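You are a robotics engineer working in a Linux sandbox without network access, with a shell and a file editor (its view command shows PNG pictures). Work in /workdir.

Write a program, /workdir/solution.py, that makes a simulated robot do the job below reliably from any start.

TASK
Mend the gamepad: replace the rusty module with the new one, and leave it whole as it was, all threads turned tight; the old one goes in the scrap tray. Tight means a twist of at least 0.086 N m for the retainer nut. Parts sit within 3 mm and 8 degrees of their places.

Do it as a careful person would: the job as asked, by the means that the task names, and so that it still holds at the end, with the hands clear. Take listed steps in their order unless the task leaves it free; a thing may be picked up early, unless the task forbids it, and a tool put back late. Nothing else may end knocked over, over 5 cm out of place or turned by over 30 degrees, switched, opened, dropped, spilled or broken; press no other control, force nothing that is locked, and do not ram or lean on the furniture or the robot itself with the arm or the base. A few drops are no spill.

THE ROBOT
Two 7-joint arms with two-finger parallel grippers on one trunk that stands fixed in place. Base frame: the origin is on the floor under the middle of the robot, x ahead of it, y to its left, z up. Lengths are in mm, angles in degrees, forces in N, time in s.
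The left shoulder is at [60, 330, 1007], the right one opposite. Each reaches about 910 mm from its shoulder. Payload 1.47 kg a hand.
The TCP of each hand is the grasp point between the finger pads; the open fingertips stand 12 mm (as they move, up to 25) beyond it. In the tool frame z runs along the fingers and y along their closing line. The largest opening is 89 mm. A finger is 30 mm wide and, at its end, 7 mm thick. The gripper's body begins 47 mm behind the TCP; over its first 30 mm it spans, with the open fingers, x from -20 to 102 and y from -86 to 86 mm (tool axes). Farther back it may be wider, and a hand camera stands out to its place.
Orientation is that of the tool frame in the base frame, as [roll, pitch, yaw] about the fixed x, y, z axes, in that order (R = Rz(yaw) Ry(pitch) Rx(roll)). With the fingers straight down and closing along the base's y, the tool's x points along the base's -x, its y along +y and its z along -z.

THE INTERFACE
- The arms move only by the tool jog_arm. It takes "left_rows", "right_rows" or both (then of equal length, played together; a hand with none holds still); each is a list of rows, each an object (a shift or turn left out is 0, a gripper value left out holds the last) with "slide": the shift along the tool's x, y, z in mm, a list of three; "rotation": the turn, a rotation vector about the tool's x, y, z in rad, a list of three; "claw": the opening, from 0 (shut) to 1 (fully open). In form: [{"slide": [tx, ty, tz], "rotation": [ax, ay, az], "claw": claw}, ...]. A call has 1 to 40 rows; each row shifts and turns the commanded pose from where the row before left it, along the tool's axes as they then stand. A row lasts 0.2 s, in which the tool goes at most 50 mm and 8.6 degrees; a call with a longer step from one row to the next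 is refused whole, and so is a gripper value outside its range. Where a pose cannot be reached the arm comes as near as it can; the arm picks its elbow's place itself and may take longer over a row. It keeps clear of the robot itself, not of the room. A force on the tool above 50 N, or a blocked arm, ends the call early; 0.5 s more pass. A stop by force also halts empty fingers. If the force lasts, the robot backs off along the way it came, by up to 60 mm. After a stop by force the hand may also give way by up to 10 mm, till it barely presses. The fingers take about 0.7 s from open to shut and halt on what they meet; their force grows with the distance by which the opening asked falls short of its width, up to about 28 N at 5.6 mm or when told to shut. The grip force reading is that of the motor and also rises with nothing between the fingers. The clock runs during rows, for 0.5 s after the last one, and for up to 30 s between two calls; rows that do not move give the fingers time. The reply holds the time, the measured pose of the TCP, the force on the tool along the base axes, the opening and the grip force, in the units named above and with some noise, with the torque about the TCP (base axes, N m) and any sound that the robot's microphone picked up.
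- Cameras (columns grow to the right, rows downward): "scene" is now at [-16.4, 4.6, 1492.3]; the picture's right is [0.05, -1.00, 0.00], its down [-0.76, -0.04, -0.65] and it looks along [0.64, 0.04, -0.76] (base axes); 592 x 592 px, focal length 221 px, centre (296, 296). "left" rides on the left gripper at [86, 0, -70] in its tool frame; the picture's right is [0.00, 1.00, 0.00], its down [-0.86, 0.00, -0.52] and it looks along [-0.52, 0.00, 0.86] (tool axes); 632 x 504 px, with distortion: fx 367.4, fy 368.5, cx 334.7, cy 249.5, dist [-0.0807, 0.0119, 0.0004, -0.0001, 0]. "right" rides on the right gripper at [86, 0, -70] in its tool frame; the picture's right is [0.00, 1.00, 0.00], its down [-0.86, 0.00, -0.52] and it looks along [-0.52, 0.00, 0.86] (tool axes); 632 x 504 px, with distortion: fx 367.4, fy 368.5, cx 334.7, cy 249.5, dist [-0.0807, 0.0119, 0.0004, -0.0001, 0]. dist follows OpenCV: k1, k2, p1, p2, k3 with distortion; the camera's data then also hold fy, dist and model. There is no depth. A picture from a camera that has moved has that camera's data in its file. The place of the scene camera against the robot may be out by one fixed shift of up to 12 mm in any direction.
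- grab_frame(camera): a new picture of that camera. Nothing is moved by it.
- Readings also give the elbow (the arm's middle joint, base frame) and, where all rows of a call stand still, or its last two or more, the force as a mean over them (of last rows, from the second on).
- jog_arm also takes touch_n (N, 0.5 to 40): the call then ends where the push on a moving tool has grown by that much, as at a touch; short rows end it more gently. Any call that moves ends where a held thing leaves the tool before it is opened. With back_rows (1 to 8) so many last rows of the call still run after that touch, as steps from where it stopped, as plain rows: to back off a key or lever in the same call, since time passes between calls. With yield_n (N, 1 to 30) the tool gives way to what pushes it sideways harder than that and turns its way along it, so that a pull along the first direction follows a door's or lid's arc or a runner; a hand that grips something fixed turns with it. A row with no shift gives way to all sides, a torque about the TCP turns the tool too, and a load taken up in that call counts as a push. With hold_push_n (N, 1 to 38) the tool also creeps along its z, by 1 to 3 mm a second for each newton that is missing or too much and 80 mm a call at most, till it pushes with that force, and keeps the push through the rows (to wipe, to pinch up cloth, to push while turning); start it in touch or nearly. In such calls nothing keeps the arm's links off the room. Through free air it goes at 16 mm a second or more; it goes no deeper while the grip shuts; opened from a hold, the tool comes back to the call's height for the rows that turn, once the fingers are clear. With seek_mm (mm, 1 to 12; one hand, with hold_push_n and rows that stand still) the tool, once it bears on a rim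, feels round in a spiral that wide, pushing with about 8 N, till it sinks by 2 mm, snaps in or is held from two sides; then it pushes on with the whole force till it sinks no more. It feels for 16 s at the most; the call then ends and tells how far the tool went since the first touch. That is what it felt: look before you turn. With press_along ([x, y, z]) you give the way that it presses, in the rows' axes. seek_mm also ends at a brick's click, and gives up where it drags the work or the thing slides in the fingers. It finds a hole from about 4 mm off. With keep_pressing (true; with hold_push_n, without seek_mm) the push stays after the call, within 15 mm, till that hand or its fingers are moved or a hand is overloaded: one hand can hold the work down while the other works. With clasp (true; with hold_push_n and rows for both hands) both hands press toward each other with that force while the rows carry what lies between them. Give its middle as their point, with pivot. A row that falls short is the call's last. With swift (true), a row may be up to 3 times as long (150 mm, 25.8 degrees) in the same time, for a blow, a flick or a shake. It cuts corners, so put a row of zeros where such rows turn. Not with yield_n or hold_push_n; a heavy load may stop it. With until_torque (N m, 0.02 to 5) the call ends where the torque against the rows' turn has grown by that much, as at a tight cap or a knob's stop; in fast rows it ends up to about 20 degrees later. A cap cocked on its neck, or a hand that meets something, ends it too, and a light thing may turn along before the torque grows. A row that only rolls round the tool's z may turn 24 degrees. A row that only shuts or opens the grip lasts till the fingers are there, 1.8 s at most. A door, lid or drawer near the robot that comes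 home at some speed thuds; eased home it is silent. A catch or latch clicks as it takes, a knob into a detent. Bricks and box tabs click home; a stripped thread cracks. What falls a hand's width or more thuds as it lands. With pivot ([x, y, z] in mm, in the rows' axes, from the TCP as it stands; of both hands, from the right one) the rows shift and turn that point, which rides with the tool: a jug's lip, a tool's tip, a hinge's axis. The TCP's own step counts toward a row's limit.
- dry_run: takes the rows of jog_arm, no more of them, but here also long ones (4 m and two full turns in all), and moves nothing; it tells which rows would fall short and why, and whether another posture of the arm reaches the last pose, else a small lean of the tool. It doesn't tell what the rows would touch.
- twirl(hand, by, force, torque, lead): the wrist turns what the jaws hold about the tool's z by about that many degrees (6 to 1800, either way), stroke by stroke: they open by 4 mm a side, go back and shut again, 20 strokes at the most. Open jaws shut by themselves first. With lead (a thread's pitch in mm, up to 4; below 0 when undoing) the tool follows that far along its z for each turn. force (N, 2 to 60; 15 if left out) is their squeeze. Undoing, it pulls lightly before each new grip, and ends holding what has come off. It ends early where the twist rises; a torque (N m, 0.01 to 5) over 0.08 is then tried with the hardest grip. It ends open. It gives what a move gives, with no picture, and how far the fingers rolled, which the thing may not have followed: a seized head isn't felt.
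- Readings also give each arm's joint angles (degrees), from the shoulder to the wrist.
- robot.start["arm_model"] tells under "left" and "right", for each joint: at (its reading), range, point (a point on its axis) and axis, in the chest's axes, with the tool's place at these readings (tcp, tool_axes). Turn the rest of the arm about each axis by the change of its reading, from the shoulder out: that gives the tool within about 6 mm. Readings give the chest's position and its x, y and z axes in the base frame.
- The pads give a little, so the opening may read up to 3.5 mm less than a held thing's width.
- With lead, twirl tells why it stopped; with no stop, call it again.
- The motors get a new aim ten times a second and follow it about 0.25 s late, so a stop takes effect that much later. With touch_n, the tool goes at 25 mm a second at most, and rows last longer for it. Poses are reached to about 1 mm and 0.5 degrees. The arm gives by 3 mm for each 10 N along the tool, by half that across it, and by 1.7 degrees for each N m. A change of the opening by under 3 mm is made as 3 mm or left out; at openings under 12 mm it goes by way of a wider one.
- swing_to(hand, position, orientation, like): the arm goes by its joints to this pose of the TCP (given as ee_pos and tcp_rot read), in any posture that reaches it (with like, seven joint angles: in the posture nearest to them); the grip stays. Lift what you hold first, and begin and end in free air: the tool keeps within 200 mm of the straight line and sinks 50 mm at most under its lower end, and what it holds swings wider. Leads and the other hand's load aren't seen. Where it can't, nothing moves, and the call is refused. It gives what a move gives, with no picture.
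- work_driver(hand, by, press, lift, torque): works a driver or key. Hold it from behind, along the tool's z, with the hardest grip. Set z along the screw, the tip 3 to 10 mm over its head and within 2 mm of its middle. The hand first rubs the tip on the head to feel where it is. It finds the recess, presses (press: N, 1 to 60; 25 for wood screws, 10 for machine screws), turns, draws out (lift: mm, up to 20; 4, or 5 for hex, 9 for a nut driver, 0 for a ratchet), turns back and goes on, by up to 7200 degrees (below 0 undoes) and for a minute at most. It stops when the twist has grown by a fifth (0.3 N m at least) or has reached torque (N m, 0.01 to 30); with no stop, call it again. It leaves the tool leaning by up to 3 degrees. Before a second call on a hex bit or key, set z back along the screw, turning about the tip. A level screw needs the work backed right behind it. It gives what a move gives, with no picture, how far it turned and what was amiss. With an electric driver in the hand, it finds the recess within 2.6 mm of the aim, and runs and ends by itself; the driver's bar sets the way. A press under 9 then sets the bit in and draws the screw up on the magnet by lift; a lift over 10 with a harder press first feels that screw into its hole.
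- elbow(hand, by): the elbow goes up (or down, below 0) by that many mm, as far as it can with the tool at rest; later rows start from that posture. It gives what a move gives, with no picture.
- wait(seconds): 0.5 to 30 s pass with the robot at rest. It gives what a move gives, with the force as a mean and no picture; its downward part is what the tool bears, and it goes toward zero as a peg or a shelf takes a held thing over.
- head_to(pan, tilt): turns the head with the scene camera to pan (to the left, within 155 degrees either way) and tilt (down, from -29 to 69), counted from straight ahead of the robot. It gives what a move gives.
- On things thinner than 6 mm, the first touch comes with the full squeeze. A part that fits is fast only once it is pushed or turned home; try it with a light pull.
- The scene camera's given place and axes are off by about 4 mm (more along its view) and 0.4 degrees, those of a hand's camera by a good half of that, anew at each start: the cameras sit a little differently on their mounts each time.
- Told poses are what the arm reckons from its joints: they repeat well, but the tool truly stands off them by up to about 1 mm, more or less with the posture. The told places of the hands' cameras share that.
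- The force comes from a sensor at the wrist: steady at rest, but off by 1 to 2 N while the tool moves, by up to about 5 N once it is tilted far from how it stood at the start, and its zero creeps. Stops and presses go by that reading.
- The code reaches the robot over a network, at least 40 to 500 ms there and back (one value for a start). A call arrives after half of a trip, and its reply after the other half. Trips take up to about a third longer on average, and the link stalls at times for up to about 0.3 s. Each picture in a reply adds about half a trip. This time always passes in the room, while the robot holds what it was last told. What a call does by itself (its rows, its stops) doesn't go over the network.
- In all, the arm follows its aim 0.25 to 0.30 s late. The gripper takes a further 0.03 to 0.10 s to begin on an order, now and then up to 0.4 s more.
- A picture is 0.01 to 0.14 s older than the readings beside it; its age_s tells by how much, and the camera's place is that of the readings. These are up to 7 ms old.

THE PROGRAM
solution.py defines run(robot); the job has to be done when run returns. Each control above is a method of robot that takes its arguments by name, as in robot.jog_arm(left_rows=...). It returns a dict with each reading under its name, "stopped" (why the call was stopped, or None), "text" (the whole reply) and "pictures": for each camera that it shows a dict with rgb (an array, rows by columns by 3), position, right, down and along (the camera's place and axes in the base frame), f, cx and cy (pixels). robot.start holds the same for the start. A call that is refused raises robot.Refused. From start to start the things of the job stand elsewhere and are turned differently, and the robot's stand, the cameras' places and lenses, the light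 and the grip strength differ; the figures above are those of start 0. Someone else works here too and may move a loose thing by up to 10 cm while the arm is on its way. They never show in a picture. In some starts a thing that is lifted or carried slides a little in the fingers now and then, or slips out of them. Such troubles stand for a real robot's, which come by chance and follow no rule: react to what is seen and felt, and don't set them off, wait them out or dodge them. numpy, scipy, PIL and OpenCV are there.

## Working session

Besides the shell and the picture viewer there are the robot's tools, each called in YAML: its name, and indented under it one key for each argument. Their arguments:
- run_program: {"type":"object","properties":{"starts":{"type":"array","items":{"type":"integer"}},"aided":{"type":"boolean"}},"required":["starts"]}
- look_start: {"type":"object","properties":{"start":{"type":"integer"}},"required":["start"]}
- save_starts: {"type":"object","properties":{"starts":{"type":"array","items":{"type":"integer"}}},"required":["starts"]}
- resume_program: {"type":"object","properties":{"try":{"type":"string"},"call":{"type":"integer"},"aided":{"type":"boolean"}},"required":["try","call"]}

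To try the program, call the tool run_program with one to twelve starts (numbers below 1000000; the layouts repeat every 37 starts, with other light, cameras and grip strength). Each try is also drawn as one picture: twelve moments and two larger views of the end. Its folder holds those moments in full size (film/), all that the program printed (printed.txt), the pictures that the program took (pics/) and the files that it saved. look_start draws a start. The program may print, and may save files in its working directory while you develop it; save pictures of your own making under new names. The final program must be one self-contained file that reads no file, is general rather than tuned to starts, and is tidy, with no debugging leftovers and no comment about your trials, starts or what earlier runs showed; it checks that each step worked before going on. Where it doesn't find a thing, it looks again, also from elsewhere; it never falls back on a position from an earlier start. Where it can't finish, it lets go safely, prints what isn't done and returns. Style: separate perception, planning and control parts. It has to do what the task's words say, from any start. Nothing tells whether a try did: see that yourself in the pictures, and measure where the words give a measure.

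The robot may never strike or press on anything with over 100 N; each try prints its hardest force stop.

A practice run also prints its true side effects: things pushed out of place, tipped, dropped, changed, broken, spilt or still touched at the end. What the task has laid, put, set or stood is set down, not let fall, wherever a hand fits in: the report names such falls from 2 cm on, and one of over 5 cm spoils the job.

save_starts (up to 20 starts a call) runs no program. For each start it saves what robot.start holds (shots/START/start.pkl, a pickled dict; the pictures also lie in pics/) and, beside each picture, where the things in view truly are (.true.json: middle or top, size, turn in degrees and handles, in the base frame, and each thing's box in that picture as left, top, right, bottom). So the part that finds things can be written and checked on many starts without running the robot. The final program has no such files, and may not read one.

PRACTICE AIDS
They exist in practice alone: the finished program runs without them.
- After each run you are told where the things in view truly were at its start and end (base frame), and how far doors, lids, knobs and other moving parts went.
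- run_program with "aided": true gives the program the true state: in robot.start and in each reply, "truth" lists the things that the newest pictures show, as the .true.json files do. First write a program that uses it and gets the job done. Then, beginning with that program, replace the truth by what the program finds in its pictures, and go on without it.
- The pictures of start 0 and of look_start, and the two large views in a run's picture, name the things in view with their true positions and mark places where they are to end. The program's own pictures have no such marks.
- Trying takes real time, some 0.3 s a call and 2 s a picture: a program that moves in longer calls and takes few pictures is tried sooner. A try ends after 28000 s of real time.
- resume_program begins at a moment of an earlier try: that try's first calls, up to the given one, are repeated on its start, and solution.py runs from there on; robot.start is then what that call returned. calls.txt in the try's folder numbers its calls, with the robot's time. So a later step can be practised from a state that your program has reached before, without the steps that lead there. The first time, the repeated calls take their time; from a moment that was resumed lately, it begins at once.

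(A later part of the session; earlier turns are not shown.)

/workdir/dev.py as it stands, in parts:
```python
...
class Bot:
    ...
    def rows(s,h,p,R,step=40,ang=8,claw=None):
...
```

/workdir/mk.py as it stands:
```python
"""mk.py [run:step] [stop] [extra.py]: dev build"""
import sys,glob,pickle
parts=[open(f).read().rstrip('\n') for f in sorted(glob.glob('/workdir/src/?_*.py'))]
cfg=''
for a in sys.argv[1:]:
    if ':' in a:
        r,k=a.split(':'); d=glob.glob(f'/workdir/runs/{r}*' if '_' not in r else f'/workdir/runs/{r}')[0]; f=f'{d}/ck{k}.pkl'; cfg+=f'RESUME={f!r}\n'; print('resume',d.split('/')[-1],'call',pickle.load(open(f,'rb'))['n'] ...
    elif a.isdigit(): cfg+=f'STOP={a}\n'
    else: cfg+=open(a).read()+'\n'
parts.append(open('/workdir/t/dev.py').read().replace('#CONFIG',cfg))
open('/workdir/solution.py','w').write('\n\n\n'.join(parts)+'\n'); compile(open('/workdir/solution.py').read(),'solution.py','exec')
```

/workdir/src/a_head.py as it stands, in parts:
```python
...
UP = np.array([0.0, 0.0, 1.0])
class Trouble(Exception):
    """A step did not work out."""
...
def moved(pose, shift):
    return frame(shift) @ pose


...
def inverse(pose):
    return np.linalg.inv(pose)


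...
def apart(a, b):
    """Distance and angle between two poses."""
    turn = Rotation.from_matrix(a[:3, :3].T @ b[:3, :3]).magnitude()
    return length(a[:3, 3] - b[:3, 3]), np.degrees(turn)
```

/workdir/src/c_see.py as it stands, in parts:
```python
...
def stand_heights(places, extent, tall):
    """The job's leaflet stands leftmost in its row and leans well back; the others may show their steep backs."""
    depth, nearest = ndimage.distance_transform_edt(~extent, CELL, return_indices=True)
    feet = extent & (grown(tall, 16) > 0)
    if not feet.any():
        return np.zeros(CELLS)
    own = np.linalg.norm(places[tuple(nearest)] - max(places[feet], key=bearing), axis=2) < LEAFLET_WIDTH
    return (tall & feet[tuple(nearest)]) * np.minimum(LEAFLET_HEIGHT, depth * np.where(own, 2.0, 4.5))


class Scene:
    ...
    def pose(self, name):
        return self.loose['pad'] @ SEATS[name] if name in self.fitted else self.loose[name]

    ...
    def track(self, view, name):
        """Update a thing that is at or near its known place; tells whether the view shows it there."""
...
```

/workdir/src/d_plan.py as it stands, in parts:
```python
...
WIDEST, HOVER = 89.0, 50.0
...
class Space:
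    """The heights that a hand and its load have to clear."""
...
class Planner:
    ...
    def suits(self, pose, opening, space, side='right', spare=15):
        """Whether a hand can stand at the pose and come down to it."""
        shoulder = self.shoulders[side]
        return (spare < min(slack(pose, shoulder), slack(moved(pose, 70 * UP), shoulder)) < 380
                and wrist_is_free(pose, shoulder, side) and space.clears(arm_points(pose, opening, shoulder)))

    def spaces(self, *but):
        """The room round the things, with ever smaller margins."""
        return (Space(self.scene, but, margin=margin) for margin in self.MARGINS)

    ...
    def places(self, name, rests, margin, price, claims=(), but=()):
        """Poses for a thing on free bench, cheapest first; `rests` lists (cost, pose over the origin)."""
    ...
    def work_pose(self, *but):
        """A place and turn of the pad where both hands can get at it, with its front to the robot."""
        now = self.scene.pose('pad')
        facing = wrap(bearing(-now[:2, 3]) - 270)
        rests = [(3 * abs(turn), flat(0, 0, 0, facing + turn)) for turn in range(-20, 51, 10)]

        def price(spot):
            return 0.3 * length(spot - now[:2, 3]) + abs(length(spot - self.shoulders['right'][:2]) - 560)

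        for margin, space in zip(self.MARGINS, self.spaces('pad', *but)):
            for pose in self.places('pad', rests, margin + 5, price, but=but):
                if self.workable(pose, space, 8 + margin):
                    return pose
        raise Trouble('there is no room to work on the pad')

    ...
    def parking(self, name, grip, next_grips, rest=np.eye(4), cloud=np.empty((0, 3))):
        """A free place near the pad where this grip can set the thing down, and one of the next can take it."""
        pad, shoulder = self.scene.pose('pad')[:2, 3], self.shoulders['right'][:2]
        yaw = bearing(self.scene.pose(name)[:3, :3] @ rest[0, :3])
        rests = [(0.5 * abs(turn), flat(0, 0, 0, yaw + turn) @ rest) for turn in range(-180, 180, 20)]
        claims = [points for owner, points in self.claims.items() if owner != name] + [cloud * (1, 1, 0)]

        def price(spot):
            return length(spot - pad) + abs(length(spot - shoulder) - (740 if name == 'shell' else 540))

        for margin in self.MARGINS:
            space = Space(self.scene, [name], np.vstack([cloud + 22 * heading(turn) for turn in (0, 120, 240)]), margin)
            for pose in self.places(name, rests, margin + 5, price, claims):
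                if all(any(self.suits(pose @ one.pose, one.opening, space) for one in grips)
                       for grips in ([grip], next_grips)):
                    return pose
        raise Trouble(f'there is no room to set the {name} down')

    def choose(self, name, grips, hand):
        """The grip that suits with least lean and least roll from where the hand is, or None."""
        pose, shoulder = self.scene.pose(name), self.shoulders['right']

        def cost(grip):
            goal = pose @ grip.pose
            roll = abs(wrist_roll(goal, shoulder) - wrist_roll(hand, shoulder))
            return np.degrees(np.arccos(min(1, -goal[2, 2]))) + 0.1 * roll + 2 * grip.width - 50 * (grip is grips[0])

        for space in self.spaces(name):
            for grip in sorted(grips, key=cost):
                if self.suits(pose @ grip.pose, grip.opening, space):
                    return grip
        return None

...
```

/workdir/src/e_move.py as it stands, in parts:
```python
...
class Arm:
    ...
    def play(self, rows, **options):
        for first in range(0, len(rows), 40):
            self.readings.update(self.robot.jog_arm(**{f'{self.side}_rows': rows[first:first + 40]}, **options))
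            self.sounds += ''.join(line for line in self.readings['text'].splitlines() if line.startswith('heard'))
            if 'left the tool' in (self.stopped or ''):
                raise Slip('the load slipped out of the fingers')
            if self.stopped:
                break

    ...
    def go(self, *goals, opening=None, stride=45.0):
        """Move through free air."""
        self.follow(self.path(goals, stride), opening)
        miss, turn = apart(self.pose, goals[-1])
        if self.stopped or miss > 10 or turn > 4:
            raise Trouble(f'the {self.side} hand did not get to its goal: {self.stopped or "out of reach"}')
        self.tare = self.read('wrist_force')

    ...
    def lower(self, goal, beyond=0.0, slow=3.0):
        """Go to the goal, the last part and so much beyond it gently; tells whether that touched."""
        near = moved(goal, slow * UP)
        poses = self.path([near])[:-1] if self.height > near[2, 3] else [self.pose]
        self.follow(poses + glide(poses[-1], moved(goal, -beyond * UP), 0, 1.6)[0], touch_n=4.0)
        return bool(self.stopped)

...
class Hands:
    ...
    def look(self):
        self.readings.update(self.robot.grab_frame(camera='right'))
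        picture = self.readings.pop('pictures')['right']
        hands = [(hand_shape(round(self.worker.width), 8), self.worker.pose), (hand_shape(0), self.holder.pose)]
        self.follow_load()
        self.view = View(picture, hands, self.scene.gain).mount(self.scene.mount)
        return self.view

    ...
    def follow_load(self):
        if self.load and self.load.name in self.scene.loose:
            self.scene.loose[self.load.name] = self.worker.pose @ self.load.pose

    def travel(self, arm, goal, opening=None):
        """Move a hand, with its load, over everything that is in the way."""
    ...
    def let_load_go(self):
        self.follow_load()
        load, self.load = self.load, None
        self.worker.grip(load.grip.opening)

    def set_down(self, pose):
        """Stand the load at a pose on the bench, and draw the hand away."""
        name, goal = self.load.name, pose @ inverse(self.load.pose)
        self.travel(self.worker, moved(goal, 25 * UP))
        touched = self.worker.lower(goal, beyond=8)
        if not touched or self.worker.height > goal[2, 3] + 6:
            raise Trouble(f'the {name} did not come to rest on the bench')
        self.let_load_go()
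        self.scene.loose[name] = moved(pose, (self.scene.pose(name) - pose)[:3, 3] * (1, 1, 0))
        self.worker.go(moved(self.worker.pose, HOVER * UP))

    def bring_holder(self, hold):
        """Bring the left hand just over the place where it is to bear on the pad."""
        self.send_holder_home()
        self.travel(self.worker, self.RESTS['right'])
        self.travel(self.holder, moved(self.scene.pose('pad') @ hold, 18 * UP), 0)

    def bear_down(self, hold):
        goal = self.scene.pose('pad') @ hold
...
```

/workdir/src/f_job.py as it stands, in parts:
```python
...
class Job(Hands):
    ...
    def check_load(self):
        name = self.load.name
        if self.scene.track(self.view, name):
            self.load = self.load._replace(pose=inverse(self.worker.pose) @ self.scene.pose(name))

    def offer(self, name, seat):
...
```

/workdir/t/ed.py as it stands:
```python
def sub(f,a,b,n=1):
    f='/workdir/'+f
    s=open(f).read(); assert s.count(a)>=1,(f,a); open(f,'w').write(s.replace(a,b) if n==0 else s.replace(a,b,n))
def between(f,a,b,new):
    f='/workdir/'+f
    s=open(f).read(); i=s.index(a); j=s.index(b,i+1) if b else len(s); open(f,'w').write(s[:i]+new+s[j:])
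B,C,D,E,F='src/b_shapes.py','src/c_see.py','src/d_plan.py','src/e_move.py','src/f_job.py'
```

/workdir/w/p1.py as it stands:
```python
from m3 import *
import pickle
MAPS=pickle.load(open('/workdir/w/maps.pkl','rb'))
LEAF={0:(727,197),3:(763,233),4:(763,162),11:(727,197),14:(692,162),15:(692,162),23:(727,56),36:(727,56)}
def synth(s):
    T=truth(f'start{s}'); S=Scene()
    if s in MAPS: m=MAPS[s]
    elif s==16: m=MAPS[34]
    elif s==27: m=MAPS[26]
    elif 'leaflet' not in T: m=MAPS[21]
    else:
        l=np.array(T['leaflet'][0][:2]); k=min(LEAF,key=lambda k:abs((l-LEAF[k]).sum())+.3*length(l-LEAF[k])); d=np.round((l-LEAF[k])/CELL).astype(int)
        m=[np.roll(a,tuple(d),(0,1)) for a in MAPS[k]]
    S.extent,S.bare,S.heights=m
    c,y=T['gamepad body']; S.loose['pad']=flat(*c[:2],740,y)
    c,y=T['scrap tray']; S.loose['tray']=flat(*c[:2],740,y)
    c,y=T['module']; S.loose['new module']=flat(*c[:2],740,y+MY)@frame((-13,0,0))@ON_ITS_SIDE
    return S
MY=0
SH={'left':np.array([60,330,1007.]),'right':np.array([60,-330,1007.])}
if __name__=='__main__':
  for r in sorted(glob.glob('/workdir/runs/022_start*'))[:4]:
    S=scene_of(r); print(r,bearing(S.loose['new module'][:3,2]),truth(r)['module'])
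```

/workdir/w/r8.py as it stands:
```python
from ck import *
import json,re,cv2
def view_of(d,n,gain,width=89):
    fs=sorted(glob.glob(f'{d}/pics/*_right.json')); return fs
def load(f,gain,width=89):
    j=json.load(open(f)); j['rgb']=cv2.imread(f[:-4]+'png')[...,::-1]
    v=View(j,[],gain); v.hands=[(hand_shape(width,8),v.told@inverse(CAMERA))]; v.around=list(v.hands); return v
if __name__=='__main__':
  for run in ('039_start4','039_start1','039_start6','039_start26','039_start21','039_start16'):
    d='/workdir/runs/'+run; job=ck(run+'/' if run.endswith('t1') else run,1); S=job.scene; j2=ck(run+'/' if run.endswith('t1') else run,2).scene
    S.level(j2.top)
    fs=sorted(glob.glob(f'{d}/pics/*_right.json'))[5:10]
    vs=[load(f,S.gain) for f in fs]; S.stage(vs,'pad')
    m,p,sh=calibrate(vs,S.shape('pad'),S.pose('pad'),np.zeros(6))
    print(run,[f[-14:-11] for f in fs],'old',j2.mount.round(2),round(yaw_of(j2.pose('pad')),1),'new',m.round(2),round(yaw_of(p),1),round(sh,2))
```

View /workdir/v/a.png

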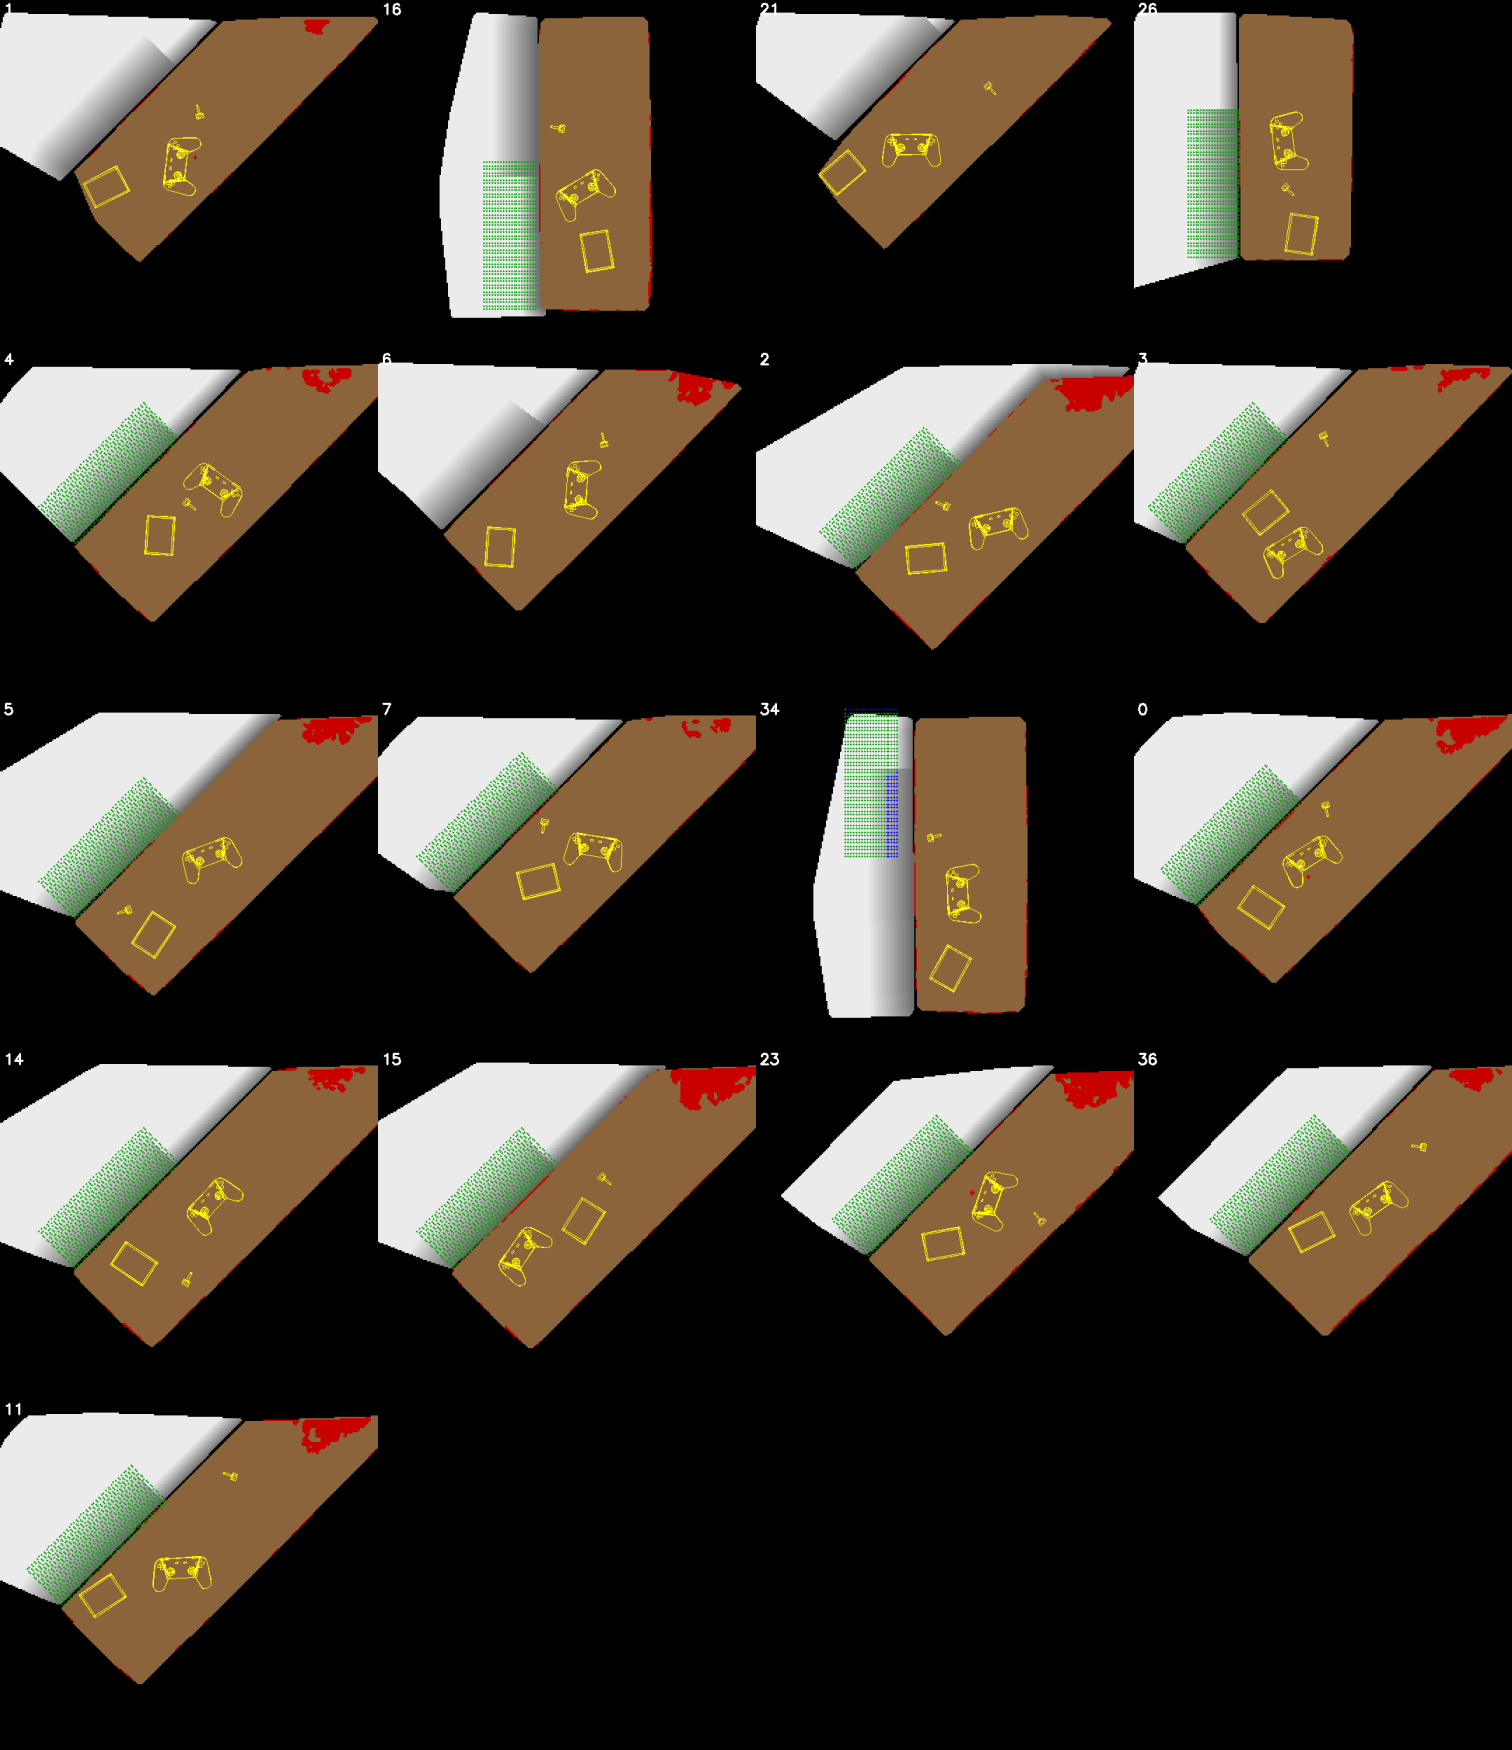

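```bash
cd /workdir; PYTHONPATH=t python3 - <<'EOF'
from ed import *
sub(C,"max(places[feet], key=bearing)","max(places[feet], key=lambda foot: foot[1] - foot[0])")
sub(C,"stands leftmost in its row and leans well back","stands first in its row and leans well back")
sub(D,"""                if all(any(self.suits(pose @ one.pose, one.opening, space) for one in grips)""","""                if all(any(self.suits(pose @ one.pose, one.opening, space, spare=15 + margin) for one in grips)""")
sub(D,"""        for space in self.spaces(name):
            for grip in sorted(grips, key=cost):
                if self.suits(pose @ grip.pose, grip.opening, space):
                    return grip
""","""        for margin in self.MARGINS + (0,):
            space = Space(self.scene, [name], margin=margin)
            for grip in sorted(grips, key=cost):
                if self.suits(pose @ grip.pose, grip.opening, space, spare=3 + margin):
                    return grip
""")
sub(D,"for turn in range(-20, 51, 10)]","for turn in range(-20, 61, 5)]")
EOF
cd w; python3 m4.py | head -8; sed -i 's/    elif s==16: m=MAPS\[34\]\n//' p1.py; time python3 p2.py 2>&1 | cut -c1-150
```

```text
16 [425.0, 104.0, 873.0] 0.0 short -5.0 0  
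26 [575.0, 254.0, 873.0] 0.0 short -5.0 0  
4 [763.0, 162.0, 873.0] -45.0 short -5.0 0  
2 [692.0, 91.0, 873.0] -45.0 short -5.0 0  
3 [763.0, 233.0, 873.0] -45.0 short -5.0 0  
5 [692.0, 162.0, 873.0] -45.0 short -5.0 0  
7 [763.0, 162.0, 873.0] -45.0 short -5.0 0  
34 [860.0, 106.0, 873.0] 180.0 short 265.0 20 [1060.   55.] [1070.  194.]
0 edge 76 work [628. -68.] -94 d20 fetch w20 t35 tip55 538 521 521 702 503 557 tray tilt 0 True 3.9s
1 edge 57 work [588. -12.] -66 d64 FIRST fetch w20 t20 tip55 587 531 634 726 674 551 tray tilt 0 True 3.4s
2 edge 59 work [ 620. -220.] -112 d34 fetch w20 t0 tip35 504 450 461 681 634 514 tray tilt 0 True 3.3s
3 edge 48 work [508.  60.] -74 d55 tip55 572 623 657 697 603 542 tray tilt 8 True 3.6s
4 edge 62 work [ 668. -140.] -78 d36 FIRST tip35 515 620 504 730 679 564 tray tilt 0 True 3.4s
5 edge 62 work [ 580. -108.] -103 d67 tip35 472 555 622 656 599 526 tray tilt 0 True 3.6s
6 edge 37 work [628. -60.] -95 d98 fetch w20 t35 tip55 613 536 659 731 523 569 tray tilt 0 True 3.0s
7 edge 59 work [ 684. -164.] -79 d20 tip55 522 532 676 740 518 574 tray tilt 0 True 3.2s
8 edge 62 work [ 596. -124.] -104 d56 fetch w20 t0 tip35 481 632 467 670 624 536 tray tilt 0 True 4.2s
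9 edge 62 work [ 604. -132.] -102 d3 fetch w20 t20 tip35 518 485 474 676 623 536 tray tilt 0 True 4.2s
10 edge 62 work [ 572. -100.] -100 d58 fetch w20 t0 tip55 500 564 614 663 591 511 tray tilt 0 True 4.4s
11 edge 62 work [588. -44.] -96 d22 fetch w40 t45 tip35 536 537 505 690 624 538 tray tilt 0 True 3.6s
12 edge 74 work [628. -68.] -97 d28 tip55 538 526 516 708 591 561 tray tilt 0 True 2.9s
13 edge 51 work [ 652. -124.] -106 d82 fetch w40 t35 tip55 546 607 500 726 676 573 tray tilt 0 True 3.3s
14 edge 62 work [ 588. -116.] -104 d78 fetch w20 t0 tip35 487 501 463 663 618 532 tray tilt 0 True 4.2s
15 edge 62 work [500.  20.] -86 d22 tip55 487 612 456 663 633 514 tray tilt 0 True 3.3s
16 edge 64 work [ 596. -172.] -68 d71 fetch w20 t20 tip35 515 572 637 712 648 491 tray tilt 0 True 7.2s
17 edge 54 work [516.  12.] -90 d109 tip55 504 551 672 655 582 530 tray tilt 0 True 3.4s
18 edge 74 work [620. -60.] -98 d22 fetch w20 t45 tip55 572 553 512 691 583 558 tray tilt 0 True 3.2s
19 edge 62 work [588.  12.] -88 d13 FIRST fetch w40 t20 tip55 599 591 600 701 531 559 tray tilt 8 True 3.6s
20 edge 37 work [628. -60.] -95 d96 fetch w20 t35 tip55 613 681 652 733 544 577 tray tilt 0 True 4.1s
21 edge 54 work [596.  36.] -59 d75 tip55 594 610 585 743 567 663 tray tilt 24 True 3.8s
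22 edge 57 work [ 652. -116.] -97 d52 fetch w20 t0 tip55 518 607 666 720 501 573 tray tilt 0 True 3.2s
23 edge 62 work [ 660. -260.] -109 d36 FIRST fetch w20 t0 tip35 481 601 493 720 545 543 tray tilt 0 True 2.8s
24 edge 57 work [596.  36.] -56 d94 fetch w40 t35 tip55 594 604 585 757 567 653 tray tilt 16 True 5.1s
25 edge 59 work [ 604. -212.] -111 d32 FIRST fetch w40 t0 tip55 504 612 537 674 619 501 tray tilt 0 True 2.8s
26 edge 72 work [532.  -4.] -79 d162 FIRST tip55 640 682 464 729 537 610 tray tilt 0 True 2.5s
27 edge 40 work [444. -36.] -83 d244 tip55 548 552 620 688 504 569 tray tilt 0 True 2.7s
28 edge 68 work [612. -60.] -102 d79 fetch w20 t20 tip55 559 536 588 685 498 544 tray tilt 0 True 3.4s
29 edge 43 work [524. -12.] -90 d79 fetch w20 t0 tip55 504 574 546 650 663 526 tray tilt 0 True 3.6s
30 edge 62 work [ 636. -164.] -105 d25 tip35 525 496 482 702 478 541 tray tilt 0 True 3.6s
31 edge 65 work [ 644. -164.] -105 d6 fetch w20 t35 tip35 529 482 502 709 483 546 tray tilt 0 True 4.2s
32 edge 62 work [596.   4.] -84 d38 fetch w20 t35 tip35 547 526 588 714 536 574 tray tilt 0 True 3.4s
33 edge 59 work [620. -76.] -116 d47 fetch w40 t20 tip55 572 562 511 724 516 626 tray tilt 0 True 3.4s
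34 edge 76 work [ 588. -156.] -69 d47 tip35 523 597 539 683 573 490 tray tilt 0 True 7.5s
35 edge 45 work [628. -52.] -88 d132 fetch w20 t35 tip55 615 646 633 728 525 573 tray tilt 8 True 3.9s
36 edge 59 work [ 652. -260.] -110 d22 fetch w40 t20 tip35 521 472 515 728 489 538 tray tilt 0 True 3.6s
real	2m19.482s
user	2m11.524s
sys	0m7.683s
```

```bash
cd /workdir; PYTHONPATH=t python3 - <<'EOF'
from ed import *
sub(E,"""            self.readings.update(self.robot.jog_arm(**{f'{self.side}_rows': rows[first:first + 40]}, **options))
""","""            try:
                self.readings.update(self.robot.jog_arm(**{f'{self.side}_rows': rows[first:first + 40]}, **options))
            except self.robot.Refused as refusal:
                raise Trouble(f'a move was refused ({refusal})') from refusal
""")
between(E,"    def set_down(self, pose):","    def bring_holder",'''    def set_down(self, pose):
        """Stand the load at a pose on the bench, and draw the hand away."""
        worker, scene = self.worker, self.scene
        name, goal = self.load.name, pose @ inverse(self.load.pose)
        self.travel(worker, moved(goal, 30 * UP))
        if not worker.lower(goal, beyond=32):
            raise Trouble(f'the {name} did not come down on the bench')
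        # A load that touches early has either slid in the fingers or met something; a look tells which.
        early = worker.height - goal[2, 3]
        self.load = self.load._replace(pose=inverse(moved(goal, early * UP)) @ pose)
        self.follow_load()
        if early > 6 and not scene.track(self.look(), name):
            raise Trouble(f'the {name} did not come to rest on the bench')
        self.let_load_go()
        scene.loose[name] = moved(pose, (scene.pose(name) - pose)[:3, 3] * (1, 1, 0))
        worker.go(moved(worker.pose, HOVER * UP))

''')
sub(F,"""        if self.scene.track(self.view, name):
            self.load = self.load._replace(pose=inverse(self.worker.pose) @ self.scene.pose(name))
""","""        taken = self.scene.pose(name)
        if self.scene.track(self.view, name):
            if apart(taken, self.scene.pose(name))[0] > 3:
                raise Trouble(f'the {name} has slid in the fingers')
            self.load = self.load._replace(pose=inverse(self.worker.pose) @ self.scene.pose(name))
""")
EOF
python3 mk.py
```

```text
(no output)
```

run_program:
  starts: [16,21,26,6,8,9,10,11,12,13,17,18]
  aided: true

```text
start 16: the program ran to its end; ended at 910 s after 474 calls; force stops 0; side effects: none; picture: runs/040_start16/film.png
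truly, at the start (base frame, mm): gamepad body middle [541.0, -127.0, 766.0], turned -59.0 degrees; module middle [734.0, -53.0, 750.0], turned 81.0 degrees; top shell middle [541.0, -127.0, 770.0], turned -59.0 degrees; direction cross middle [537.0, -66.0, 791.0], turned -59.0 degrees; thumb cap middle [533.0, -97.0, 795.0], turned -59.0 degrees; thumb cap middle [565.0, -148.0, 795.0], turned -59.0 degrees; scrap tray top [379.0, -163.0, 744.0], turned 9.0 degrees; leaflet middle [425.0, 104.0, 873.0], turned 0.0 degrees; scrap tray middle [379.0, -163.0, 751.0], turned 9.0 degrees; pulley sheave middle [395.0, 285.0, 749.0], turned 180.0 degrees; pulley sheave middle [490.0, 285.0, 749.0], turned 180.0 degrees; flanged bearing middle [433.0, 370.0, 748.0], turned 180.0 degrees; flanged bearing middle [495.0, 370.0, 748.0], turned 180.0 degrees
truly, at the end (base frame, mm): gamepad body middle [541.0, -128.0, 766.0], turned -59.0 degrees; module middle [534.0, -97.0, 774.0], turned 121.0 degrees; top shell middle [541.0, -128.0, 770.0], turned -59.0 degrees; direction cross middle [537.0, -66.0, 791.0], turned -59.0 degrees; thumb cap middle [534.0, -97.0, 795.0], turned -60.0 degrees; thumb cap middle [564.0, -149.0, 795.0], turned -56.0 degrees; rusty module middle [379.0, -168.0, 764.0], turned 100.0 degrees; scrap tray top [380.0, -163.0, 744.0], turned 9.0 degrees; knurled nut middle [420.0, 445.0, 747.0], turned -180.0 degrees; flanged bearing middle [433.0, 370.0, 748.0], turned 180.0 degrees; knurled nut middle [490.0, 445.0, 747.0], turned -180.0 degrees; flanged bearing middle [495.0, 370.0, 748.0], turned 180.0 degrees; pulley sheave middle [395.0, 285.0, 749.0], turned 180.0 degrees; pulley sheave middle [490.0, 285.0, 749.0], turned 180.0 degrees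; scrap tray middle [380.0, -163.0, 751.0], turned 9.0 degrees; leaflet middle [423.0, 108.0, 873.0], turned -1.0 degrees
Mishap: the load slipped out of the fingers.
done to step 20

start 21: the program ran to its end; ended at 710 s after 400 calls; force stops 0; side effects: gp shell is still touched; picture: runs/040_start21/film.png
truly, at the start (base frame, mm): gamepad body middle [668.0, 15.0, 766.0], turned -90.0 degrees; module middle [848.0, -215.0, 750.0], turned -138.0 degrees; top shell middle [668.0, 15.0, 770.0], turned -90.0 degrees; direction cross middle [696.0, 70.0, 791.0], turned -90.0 degrees; thumb cap middle [677.0, 45.0, 795.0], turned -90.0 degrees; thumb cap middle [678.0, -15.0, 795.0], turned -90.0 degrees; scrap tray top [609.0, 215.0, 744.0], turned -50.0 degrees; scrap tray middle [609.0, 215.0, 751.0], turned -50.0 degrees
truly, at the end (base frame, mm): gamepad body middle [599.0, 35.0, 766.0], turned -57.0 degrees; retainer bar middle [606.0, 40.0, 770.0], turned -58.0 degrees; module middle [590.0, 65.0, 774.0], turned 123.0 degrees; module middle [623.0, 14.0, 774.0], turned -57.0 degrees; retainer nut middle [606.0, 40.0, 777.0], turned -158.0 degrees; top shell middle [695.0, 36.0, 807.0], turned -80.0 degrees; direction cross middle [684.0, -35.0, 745.0], turned -18.0 degrees; thumb cap middle [668.0, -139.0, 748.0], turned -61.0 degrees; thumb cap middle [635.0, -115.0, 748.0], turned -95.0 degrees; rusty module middle [618.0, 203.0, 764.0], turned 39.0 degrees; scrap tray top [610.0, 216.0, 744.0], turned -50.0 degrees; scrap tray middle [610.0, 216.0, 751.0], turned -50.0 degrees; leaflet middle [833.0, 232.0, 873.0], turned -45.0 degrees; leaflet middle [1143.0, -73.0, 873.0], turned 135.0 degrees
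Mishap: the right hand did not get to its goal: out of reach.
Mishap: the right hand did not get to its goal: out of reach.
Mishap: the right hand did not get to its goal: out of reach.
Mishap: the right hand did not get to its goal: out of reach.
FAILED step 15 fit the shell Trouble('it went wrong four times')

start 26: the program ran to its end; ended at 317 s after 162 calls; force stops 1, the hardest at 54 N; side effects: none; picture: runs/040_start26/film.png
truly, at the start (base frame, mm): gamepad body middle [693.0, 12.0, 766.0], turned 7.0 degrees; module middle [554.0, 15.0, 750.0], turned -136.0 degrees; top shell middle [693.0, 12.0, 770.0], turned 7.0 degrees; direction cross middle [634.0, 33.0, 791.0], turned 7.0 degrees; thumb cap middle [662.0, 17.0, 795.0], turned 7.0 degrees; thumb cap middle [721.0, 24.0, 795.0], turned 7.0 degrees; scrap tray top [432.0, -22.0, 744.0], turned -9.0 degrees; leaflet middle [575.0, 254.0, 873.0], turned 0.0 degrees; scrap tray middle [432.0, -22.0, 751.0], turned -9.0 degrees; pulley sheave middle [545.0, 435.0, 749.0], turned 180.0 degrees; flanged bearing middle [583.0, 520.0, 748.0], turned 180.0 degrees; flanged bearing middle [645.0, 520.0, 748.0], turned 180.0 degrees
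truly, at the end (base frame, mm): gamepad body middle [532.0, -4.0, 766.0], turned -79.0 degrees; retainer bar middle [541.0, -2.0, 770.0], turned -79.0 degrees; module middle [548.0, -114.0, 760.0], turned 104.0 degrees; module middle [547.0, -32.0, 774.0], turned -79.0 degrees; top shell middle [532.0, -4.0, 770.0], turned -79.0 degrees; direction cross middle [692.0, -107.0, 745.0], turned -79.0 degrees; thumb cap middle [628.0, -11.0, 748.0], turned -106.0 degrees; thumb cap middle [604.0, 45.0, 748.0], turned -18.0 degrees; scrap tray top [432.0, -22.0, 744.0], turned -9.0 degrees; scrap tray middle [432.0, -22.0, 751.0], turned -9.0 degrees; leaflet middle [576.0, 249.0, 873.0], turned 0.0 degrees; pulley sheave middle [545.0, 435.0, 749.0], turned 180.0 degrees
Mishap: the right hand did not get to its goal: stopped in row 8 (left hand): the force on the tool passed its limit at 54 N (the readings are from after the stop) (forearm on the other arm); the commanded pose is now the measured one.
Mishap: the left hand did not find the pad.
Mishap: the left hand did not find the pad.
Mishap: the left hand did not find the pad.
Mishap: the left hand did not find the pad.
FAILED step 7 take off the shell Trouble('it went wrong four times')

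start 6: the program ran to its end; ended at 821 s after 482 calls; force stops 0; side effects: none; picture: runs/040_start6/film.png
truly, at the start (base frame, mm): gamepad body middle [701.0, -125.0, 766.0], turned -5.0 degrees; module middle [839.0, -182.0, 750.0], turned 11.0 degrees; top shell middle [701.0, -125.0, 770.0], turned -5.0 degrees; direction cross middle [649.0, -92.0, 791.0], turned -5.0 degrees; thumb cap middle [672.0, -114.0, 795.0], turned -5.0 degrees; thumb cap middle [732.0, -119.0, 795.0], turned -5.0 degrees; scrap tray top [538.0, 109.0, 744.0], turned 176.0 degrees; scrap tray middle [538.0, 109.0, 751.0], turned 176.0 degrees
truly, at the end (base frame, mm): gamepad body middle [702.0, -125.0, 766.0], turned -5.0 degrees; top shell middle [702.0, -125.0, 770.0], turned -5.0 degrees; direction cross middle [650.0, -92.0, 791.0], turned -5.0 degrees; thumb cap middle [673.0, -114.0, 795.0], turned -7.0 degrees; thumb cap middle [733.0, -119.0, 795.0], turned -3.0 degrees; rusty module middle [539.0, 105.0, 764.0], turned 85.0 degrees; scrap tray top [539.0, 110.0, 744.0], turned 176.0 degrees
done to step 20

start 8: the program ran to its end; ended at 903 s after 485 calls; force stops 0; side effects: none; picture: runs/040_start8/film.png
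truly, at the start (base frame, mm): gamepad body middle [640.0, -158.0, 766.0], turned -18.0 degrees; module middle [739.0, -266.0, 750.0], turned 50.0 degrees; top shell middle [640.0, -158.0, 770.0], turned -18.0 degrees; direction cross middle [596.0, -115.0, 791.0], turned -18.0 degrees; thumb cap middle [614.0, -140.0, 795.0], turned -18.0 degrees; thumb cap middle [671.0, -159.0, 795.0], turned -18.0 degrees; scrap tray top [467.0, 23.0, 744.0], turned 57.0 degrees; scrap tray middle [467.0, 23.0, 751.0], turned 57.0 degrees; leaflet middle [727.0, 127.0, 873.0], turned -45.0 degrees
truly, at the end (base frame, mm): gamepad body middle [640.0, -158.0, 766.0], turned -18.0 degrees; module middle [614.0, -141.0, 774.0], turned 161.0 degrees; top shell middle [640.0, -158.0, 770.0], turned -18.0 degrees; direction cross middle [596.0, -115.0, 791.0], turned -20.0 degrees; thumb cap middle [614.0, -141.0, 795.0], turned -24.0 degrees; thumb cap middle [671.0, -159.0, 795.0], turned -16.0 degrees; rusty module middle [469.0, 23.0, 764.0], turned 147.0 degrees; scrap tray top [467.0, 23.0, 744.0], turned 57.0 degrees
done to step 20

start 9: the program ran to its end; ended at 1021 s after 473 calls; force stops 0; side effects: none; picture: runs/040_start9/film.png
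truly, at the start (base frame, mm): gamepad body middle [607.0, -133.0, 766.0], turned -103.0 degrees; module middle [605.0, 30.0, 750.0], turned 26.0 degrees; top shell middle [607.0, -133.0, 770.0], turned -103.0 degrees; direction cross middle [646.0, -86.0, 791.0], turned -103.0 degrees; thumb cap middle [622.0, -106.0, 795.0], turned -103.0 degrees; thumb cap middle [609.0, -164.0, 795.0], turned -103.0 degrees; scrap tray top [491.0, 61.0, 744.0], turned -64.0 degrees; scrap tray middle [491.0, 61.0, 751.0], turned -64.0 degrees; leaflet middle [692.0, 162.0, 873.0], turned -45.0 degrees
truly, at the end (base frame, mm): gamepad body middle [607.0, -132.0, 766.0], turned -103.0 degrees; module middle [623.0, -105.0, 774.0], turned 167.0 degrees; top shell middle [607.0, -132.0, 770.0], turned -103.0 degrees; direction cross middle [646.0, -85.0, 791.0], turned -103.0 degrees; thumb cap middle [623.0, -105.0, 795.0], turned -108.0 degrees; thumb cap middle [609.0, -164.0, 795.0], turned -74.0 degrees; rusty module middle [487.0, 58.0, 764.0], turned 27.0 degrees; scrap tray top [491.0, 61.0, 744.0], turned -64.0 degrees
done to step 20

start 10: the program ran to its end; ended at 911 s after 458 calls; force stops 0; side effects: none; picture: runs/040_start10/film.png
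truly, at the start (base frame, mm): gamepad body middle [630.0, -106.0, 766.0], turned -5.0 degrees; module middle [560.0, 99.0, 750.0], turned 72.0 degrees; top shell middle [630.0, -106.0, 770.0], turned -5.0 degrees; direction cross middle [578.0, -73.0, 791.0], turned -5.0 degrees; thumb cap middle [601.0, -94.0, 795.0], turned -5.0 degrees; thumb cap middle [661.0, -100.0, 795.0], turned -5.0 degrees; scrap tray top [445.0, 91.0, 744.0], turned -51.0 degrees; scrap tray middle [445.0, 91.0, 751.0], turned -51.0 degrees; leaflet middle [692.0, 162.0, 873.0], turned -45.0 degrees
truly, at the end (base frame, mm): gamepad body middle [630.0, -106.0, 766.0], turned -5.0 degrees; module middle [601.0, -94.0, 774.0], turned 174.0 degrees; top shell middle [630.0, -106.0, 770.0], turned -5.0 degrees; direction cross middle [578.0, -73.0, 791.0], turned -6.0 degrees; thumb cap middle [601.0, -94.0, 795.0], turned -95.0 degrees; thumb cap middle [661.0, -100.0, 795.0], turned -1.0 degrees; rusty module middle [441.0, 87.0, 764.0], turned 38.0 degrees; scrap tray top [445.0, 91.0, 744.0], turned -51.0 degrees
done to step 20

start 11: the program ran to its end; ended at 890 s after 464 calls; force stops 0; side effects: none; picture: runs/040_start11/film.png
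truly, at the start (base frame, mm): gamepad body middle [599.0, -63.0, 766.0], turned -87.0 degrees; module middle [877.0, -203.0, 750.0], turned 70.0 degrees; top shell middle [599.0, -63.0, 770.0], turned -87.0 degrees; direction cross middle [623.0, -6.0, 791.0], turned -87.0 degrees; thumb cap middle [606.0, -32.0, 795.0], turned -87.0 degrees; thumb cap middle [610.0, -92.0, 795.0], turned -87.0 degrees; scrap tray top [538.0, 158.0, 744.0], turned -56.0 degrees; scrap tray middle [538.0, 158.0, 751.0], turned -56.0 degrees; leaflet middle [727.0, 197.0, 873.0], turned -45.0 degrees
truly, at the end (base frame, mm): gamepad body middle [590.0, -53.0, 766.0], turned -95.0 degrees; module middle [601.0, -24.0, 774.0], turned 84.0 degrees; top shell middle [590.0, -53.0, 770.0], turned -95.0 degrees; thumb cap middle [601.0, -24.0, 795.0], turned -99.0 degrees; thumb cap middle [596.0, -84.0, 795.0], turned -97.0 degrees; rusty module middle [540.0, 157.0, 764.0], turned 123.0 degrees; scrap tray top [538.0, 158.0, 744.0], turned -56.0 degrees
Mishap: the load slipped out of the fingers.
done to step 20

start 12: the program ran to its end; ended at 829 s after 476 calls; force stops 0; side effects: none; picture: runs/040_start12/film.png
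truly, at the start (base frame, mm): gamepad body middle [654.0, -77.0, 766.0], turned -76.0 degrees; module middle [818.0, -212.0, 750.0], turned 157.0 degrees; top shell middle [654.0, -77.0, 770.0], turned -76.0 degrees; direction cross middle [668.0, -17.0, 791.0], turned -76.0 degrees; thumb cap middle [655.0, -46.0, 795.0], turned -76.0 degrees; thumb cap middle [670.0, -104.0, 795.0], turned -76.0 degrees; scrap tray top [478.0, 108.0, 744.0], turned -70.0 degrees; scrap tray middle [478.0, 108.0, 751.0], turned -70.0 degrees; leaflet middle [727.0, 197.0, 873.0], turned -45.0 degrees
truly, at the end (base frame, mm): gamepad body middle [653.0, -77.0, 766.0], turned -76.0 degrees; top shell middle [653.0, -77.0, 770.0], turned -76.0 degrees; direction cross middle [667.0, -17.0, 791.0], turned -78.0 degrees; thumb cap middle [655.0, -46.0, 795.0], turned -81.0 degrees; thumb cap middle [669.0, -104.0, 795.0], turned -75.0 degrees; rusty module middle [474.0, 106.0, 764.0], turned 21.0 degrees; scrap tray top [478.0, 108.0, 744.0], turned -70.0 degrees
done to step 20

start 13: the program ran to its end; ended at 830 s after 456 calls; force stops 0; side effects: none; picture: runs/040_start13/film.png
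truly, at the start (base frame, mm): gamepad body middle [684.0, -199.0, 766.0], turned -64.0 degrees; module middle [793.0, -87.0, 750.0], turned -32.0 degrees; top shell middle [684.0, -199.0, 770.0], turned -64.0 degrees; direction cross middle [685.0, -138.0, 791.0], turned -64.0 degrees; thumb cap middle [679.0, -168.0, 795.0], turned -64.0 degrees; thumb cap middle [705.0, -223.0, 795.0], turned -64.0 degrees; scrap tray top [558.0, 63.0, 744.0], turned 37.0 degrees; scrap tray middle [558.0, 63.0, 751.0], turned 37.0 degrees; leaflet middle [727.0, 197.0, 873.0], turned -45.0 degrees
truly, at the end (base frame, mm): gamepad body middle [684.0, -199.0, 766.0], turned -64.0 degrees; module middle [679.0, -168.0, 774.0], turned 115.0 degrees; top shell middle [684.0, -199.0, 770.0], turned -64.0 degrees; direction cross middle [685.0, -137.0, 791.0], turned -66.0 degrees; thumb cap middle [679.0, -168.0, 795.0], turned -65.0 degrees; thumb cap middle [705.0, -222.0, 795.0], turned -64.0 degrees; rusty module middle [560.0, 62.0, 764.0], turned 127.0 degrees; scrap tray top [558.0, 64.0, 744.0], turned 37.0 degrees
done to step 20

start 17: the program ran to its end; ended at 368 s after 186 calls; force stops 0; side effects: none; picture: runs/040_start17/film.png
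truly, at the start (base frame, mm): gamepad body middle [625.0, 5.0, 766.0], turned -16.0 degrees; module middle [744.0, -139.0, 750.0], turned 174.0 degrees; top shell middle [625.0, 5.0, 770.0], turned -16.0 degrees; direction cross middle [580.0, 48.0, 791.0], turned -16.0 degrees; thumb cap middle [599.0, 22.0, 795.0], turned -16.0 degrees; thumb cap middle [657.0, 6.0, 795.0], turned -16.0 degrees; scrap tray top [523.0, 172.0, 744.0], turned -37.0 degrees; scrap tray middle [523.0, 172.0, 751.0], turned -37.0 degrees; leaflet middle [727.0, 197.0, 873.0], turned -45.0 degrees
truly, at the end (base frame, mm): gamepad body middle [532.0, -4.0, 766.0], turned -89.0 degrees; retainer bar middle [468.0, -4.0, 742.0], turned -89.0 degrees; module middle [744.0, -139.0, 750.0], turned 174.0 degrees; module middle [541.0, -34.0, 774.0], turned -89.0 degrees; retainer nut middle [420.0, 67.0, 745.0], turned -78.0 degrees; top shell middle [644.0, -51.0, 756.0], turned -109.0 degrees; direction cross middle [611.0, 60.0, 745.0], turned -110.0 degrees; thumb cap middle [556.0, -140.0, 748.0], turned -90.0 degrees; thumb cap middle [596.0, -163.0, 748.0], turned -89.0 degrees; rusty module middle [524.0, 171.0, 764.0], turned 143.0 degrees; scrap tray top [524.0, 173.0, 744.0], turned -37.0 degrees; scrap tray middle [524.0, 173.0, 751.0], turned -37.0 degrees; leaflet middle [727.0, 197.0, 873.0], turned -45.0 degrees
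Mishap: no grip suits the new module.
Mishap: no grip suits the new module.
Mishap: no grip suits the new module.
Mishap: no grip suits the new module.
FAILED step 12 fit the new module Trouble('it went wrong four times')

start 18: the program ran to its end; ended at 408 s after 205 calls; force stops 0; side effects: none; picture: runs/040_start18/film.png
truly, at the start (base frame, mm): gamepad body middle [618.0, -82.0, 766.0], turned -46.0 degrees; module middle [812.0, -82.0, 750.0], turned -16.0 degrees; top shell middle [618.0, -82.0, 770.0], turned -46.0 degrees; direction cross middle [600.0, -23.0, 791.0], turned -46.0 degrees; thumb cap middle [604.0, -55.0, 795.0], turned -46.0 degrees; thumb cap middle [645.0, -98.0, 795.0], turned -46.0 degrees; scrap tray top [514.0, 145.0, 744.0], turned -58.0 degrees; scrap tray middle [514.0, 145.0, 751.0], turned -58.0 degrees; leaflet middle [727.0, 197.0, 873.0], turned -45.0 degrees
truly, at the end (base frame, mm): gamepad body middle [589.0, -52.0, 766.0], turned -96.0 degrees; retainer bar middle [598.0, -53.0, 770.0], turned -95.0 degrees; module middle [436.0, 52.0, 760.0], turned 119.0 degrees; module middle [594.0, -83.0, 774.0], turned -96.0 degrees; retainer nut middle [477.0, 19.0, 745.0], turned -85.0 degrees; top shell middle [699.0, -117.0, 756.0], turned -118.0 degrees; direction cross middle [685.0, -228.0, 745.0], turned -98.0 degrees; thumb cap middle [596.0, -174.0, 748.0], turned -58.0 degrees; thumb cap middle [636.0, -214.0, 748.0], turned -97.0 degrees; rusty module middle [601.0, -23.0, 774.0], turned -96.0 degrees; scrap tray top [514.0, 145.0, 744.0], turned -58.0 degrees; scrap tray middle [514.0, 145.0, 751.0], turned -58.0 degrees; leaflet middle [727.0, 197.0, 873.0], turned -45.0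 degrees
The new module is not where it was; looking for it.
Mishap: the load slipped out of the fingers.
The bar is not where it was; looking for it.
Mishap: the bar is nowhere in sight.
Mishap: it is not clear which module is rusty.
Mishap: it is not clear which module is rusty.
Mishap: it is not clear which module is rusty.
Mishap: it is not clear which module is rusty.
FAILED step 10 find the rusty module Trouble('it went wrong four times')
```

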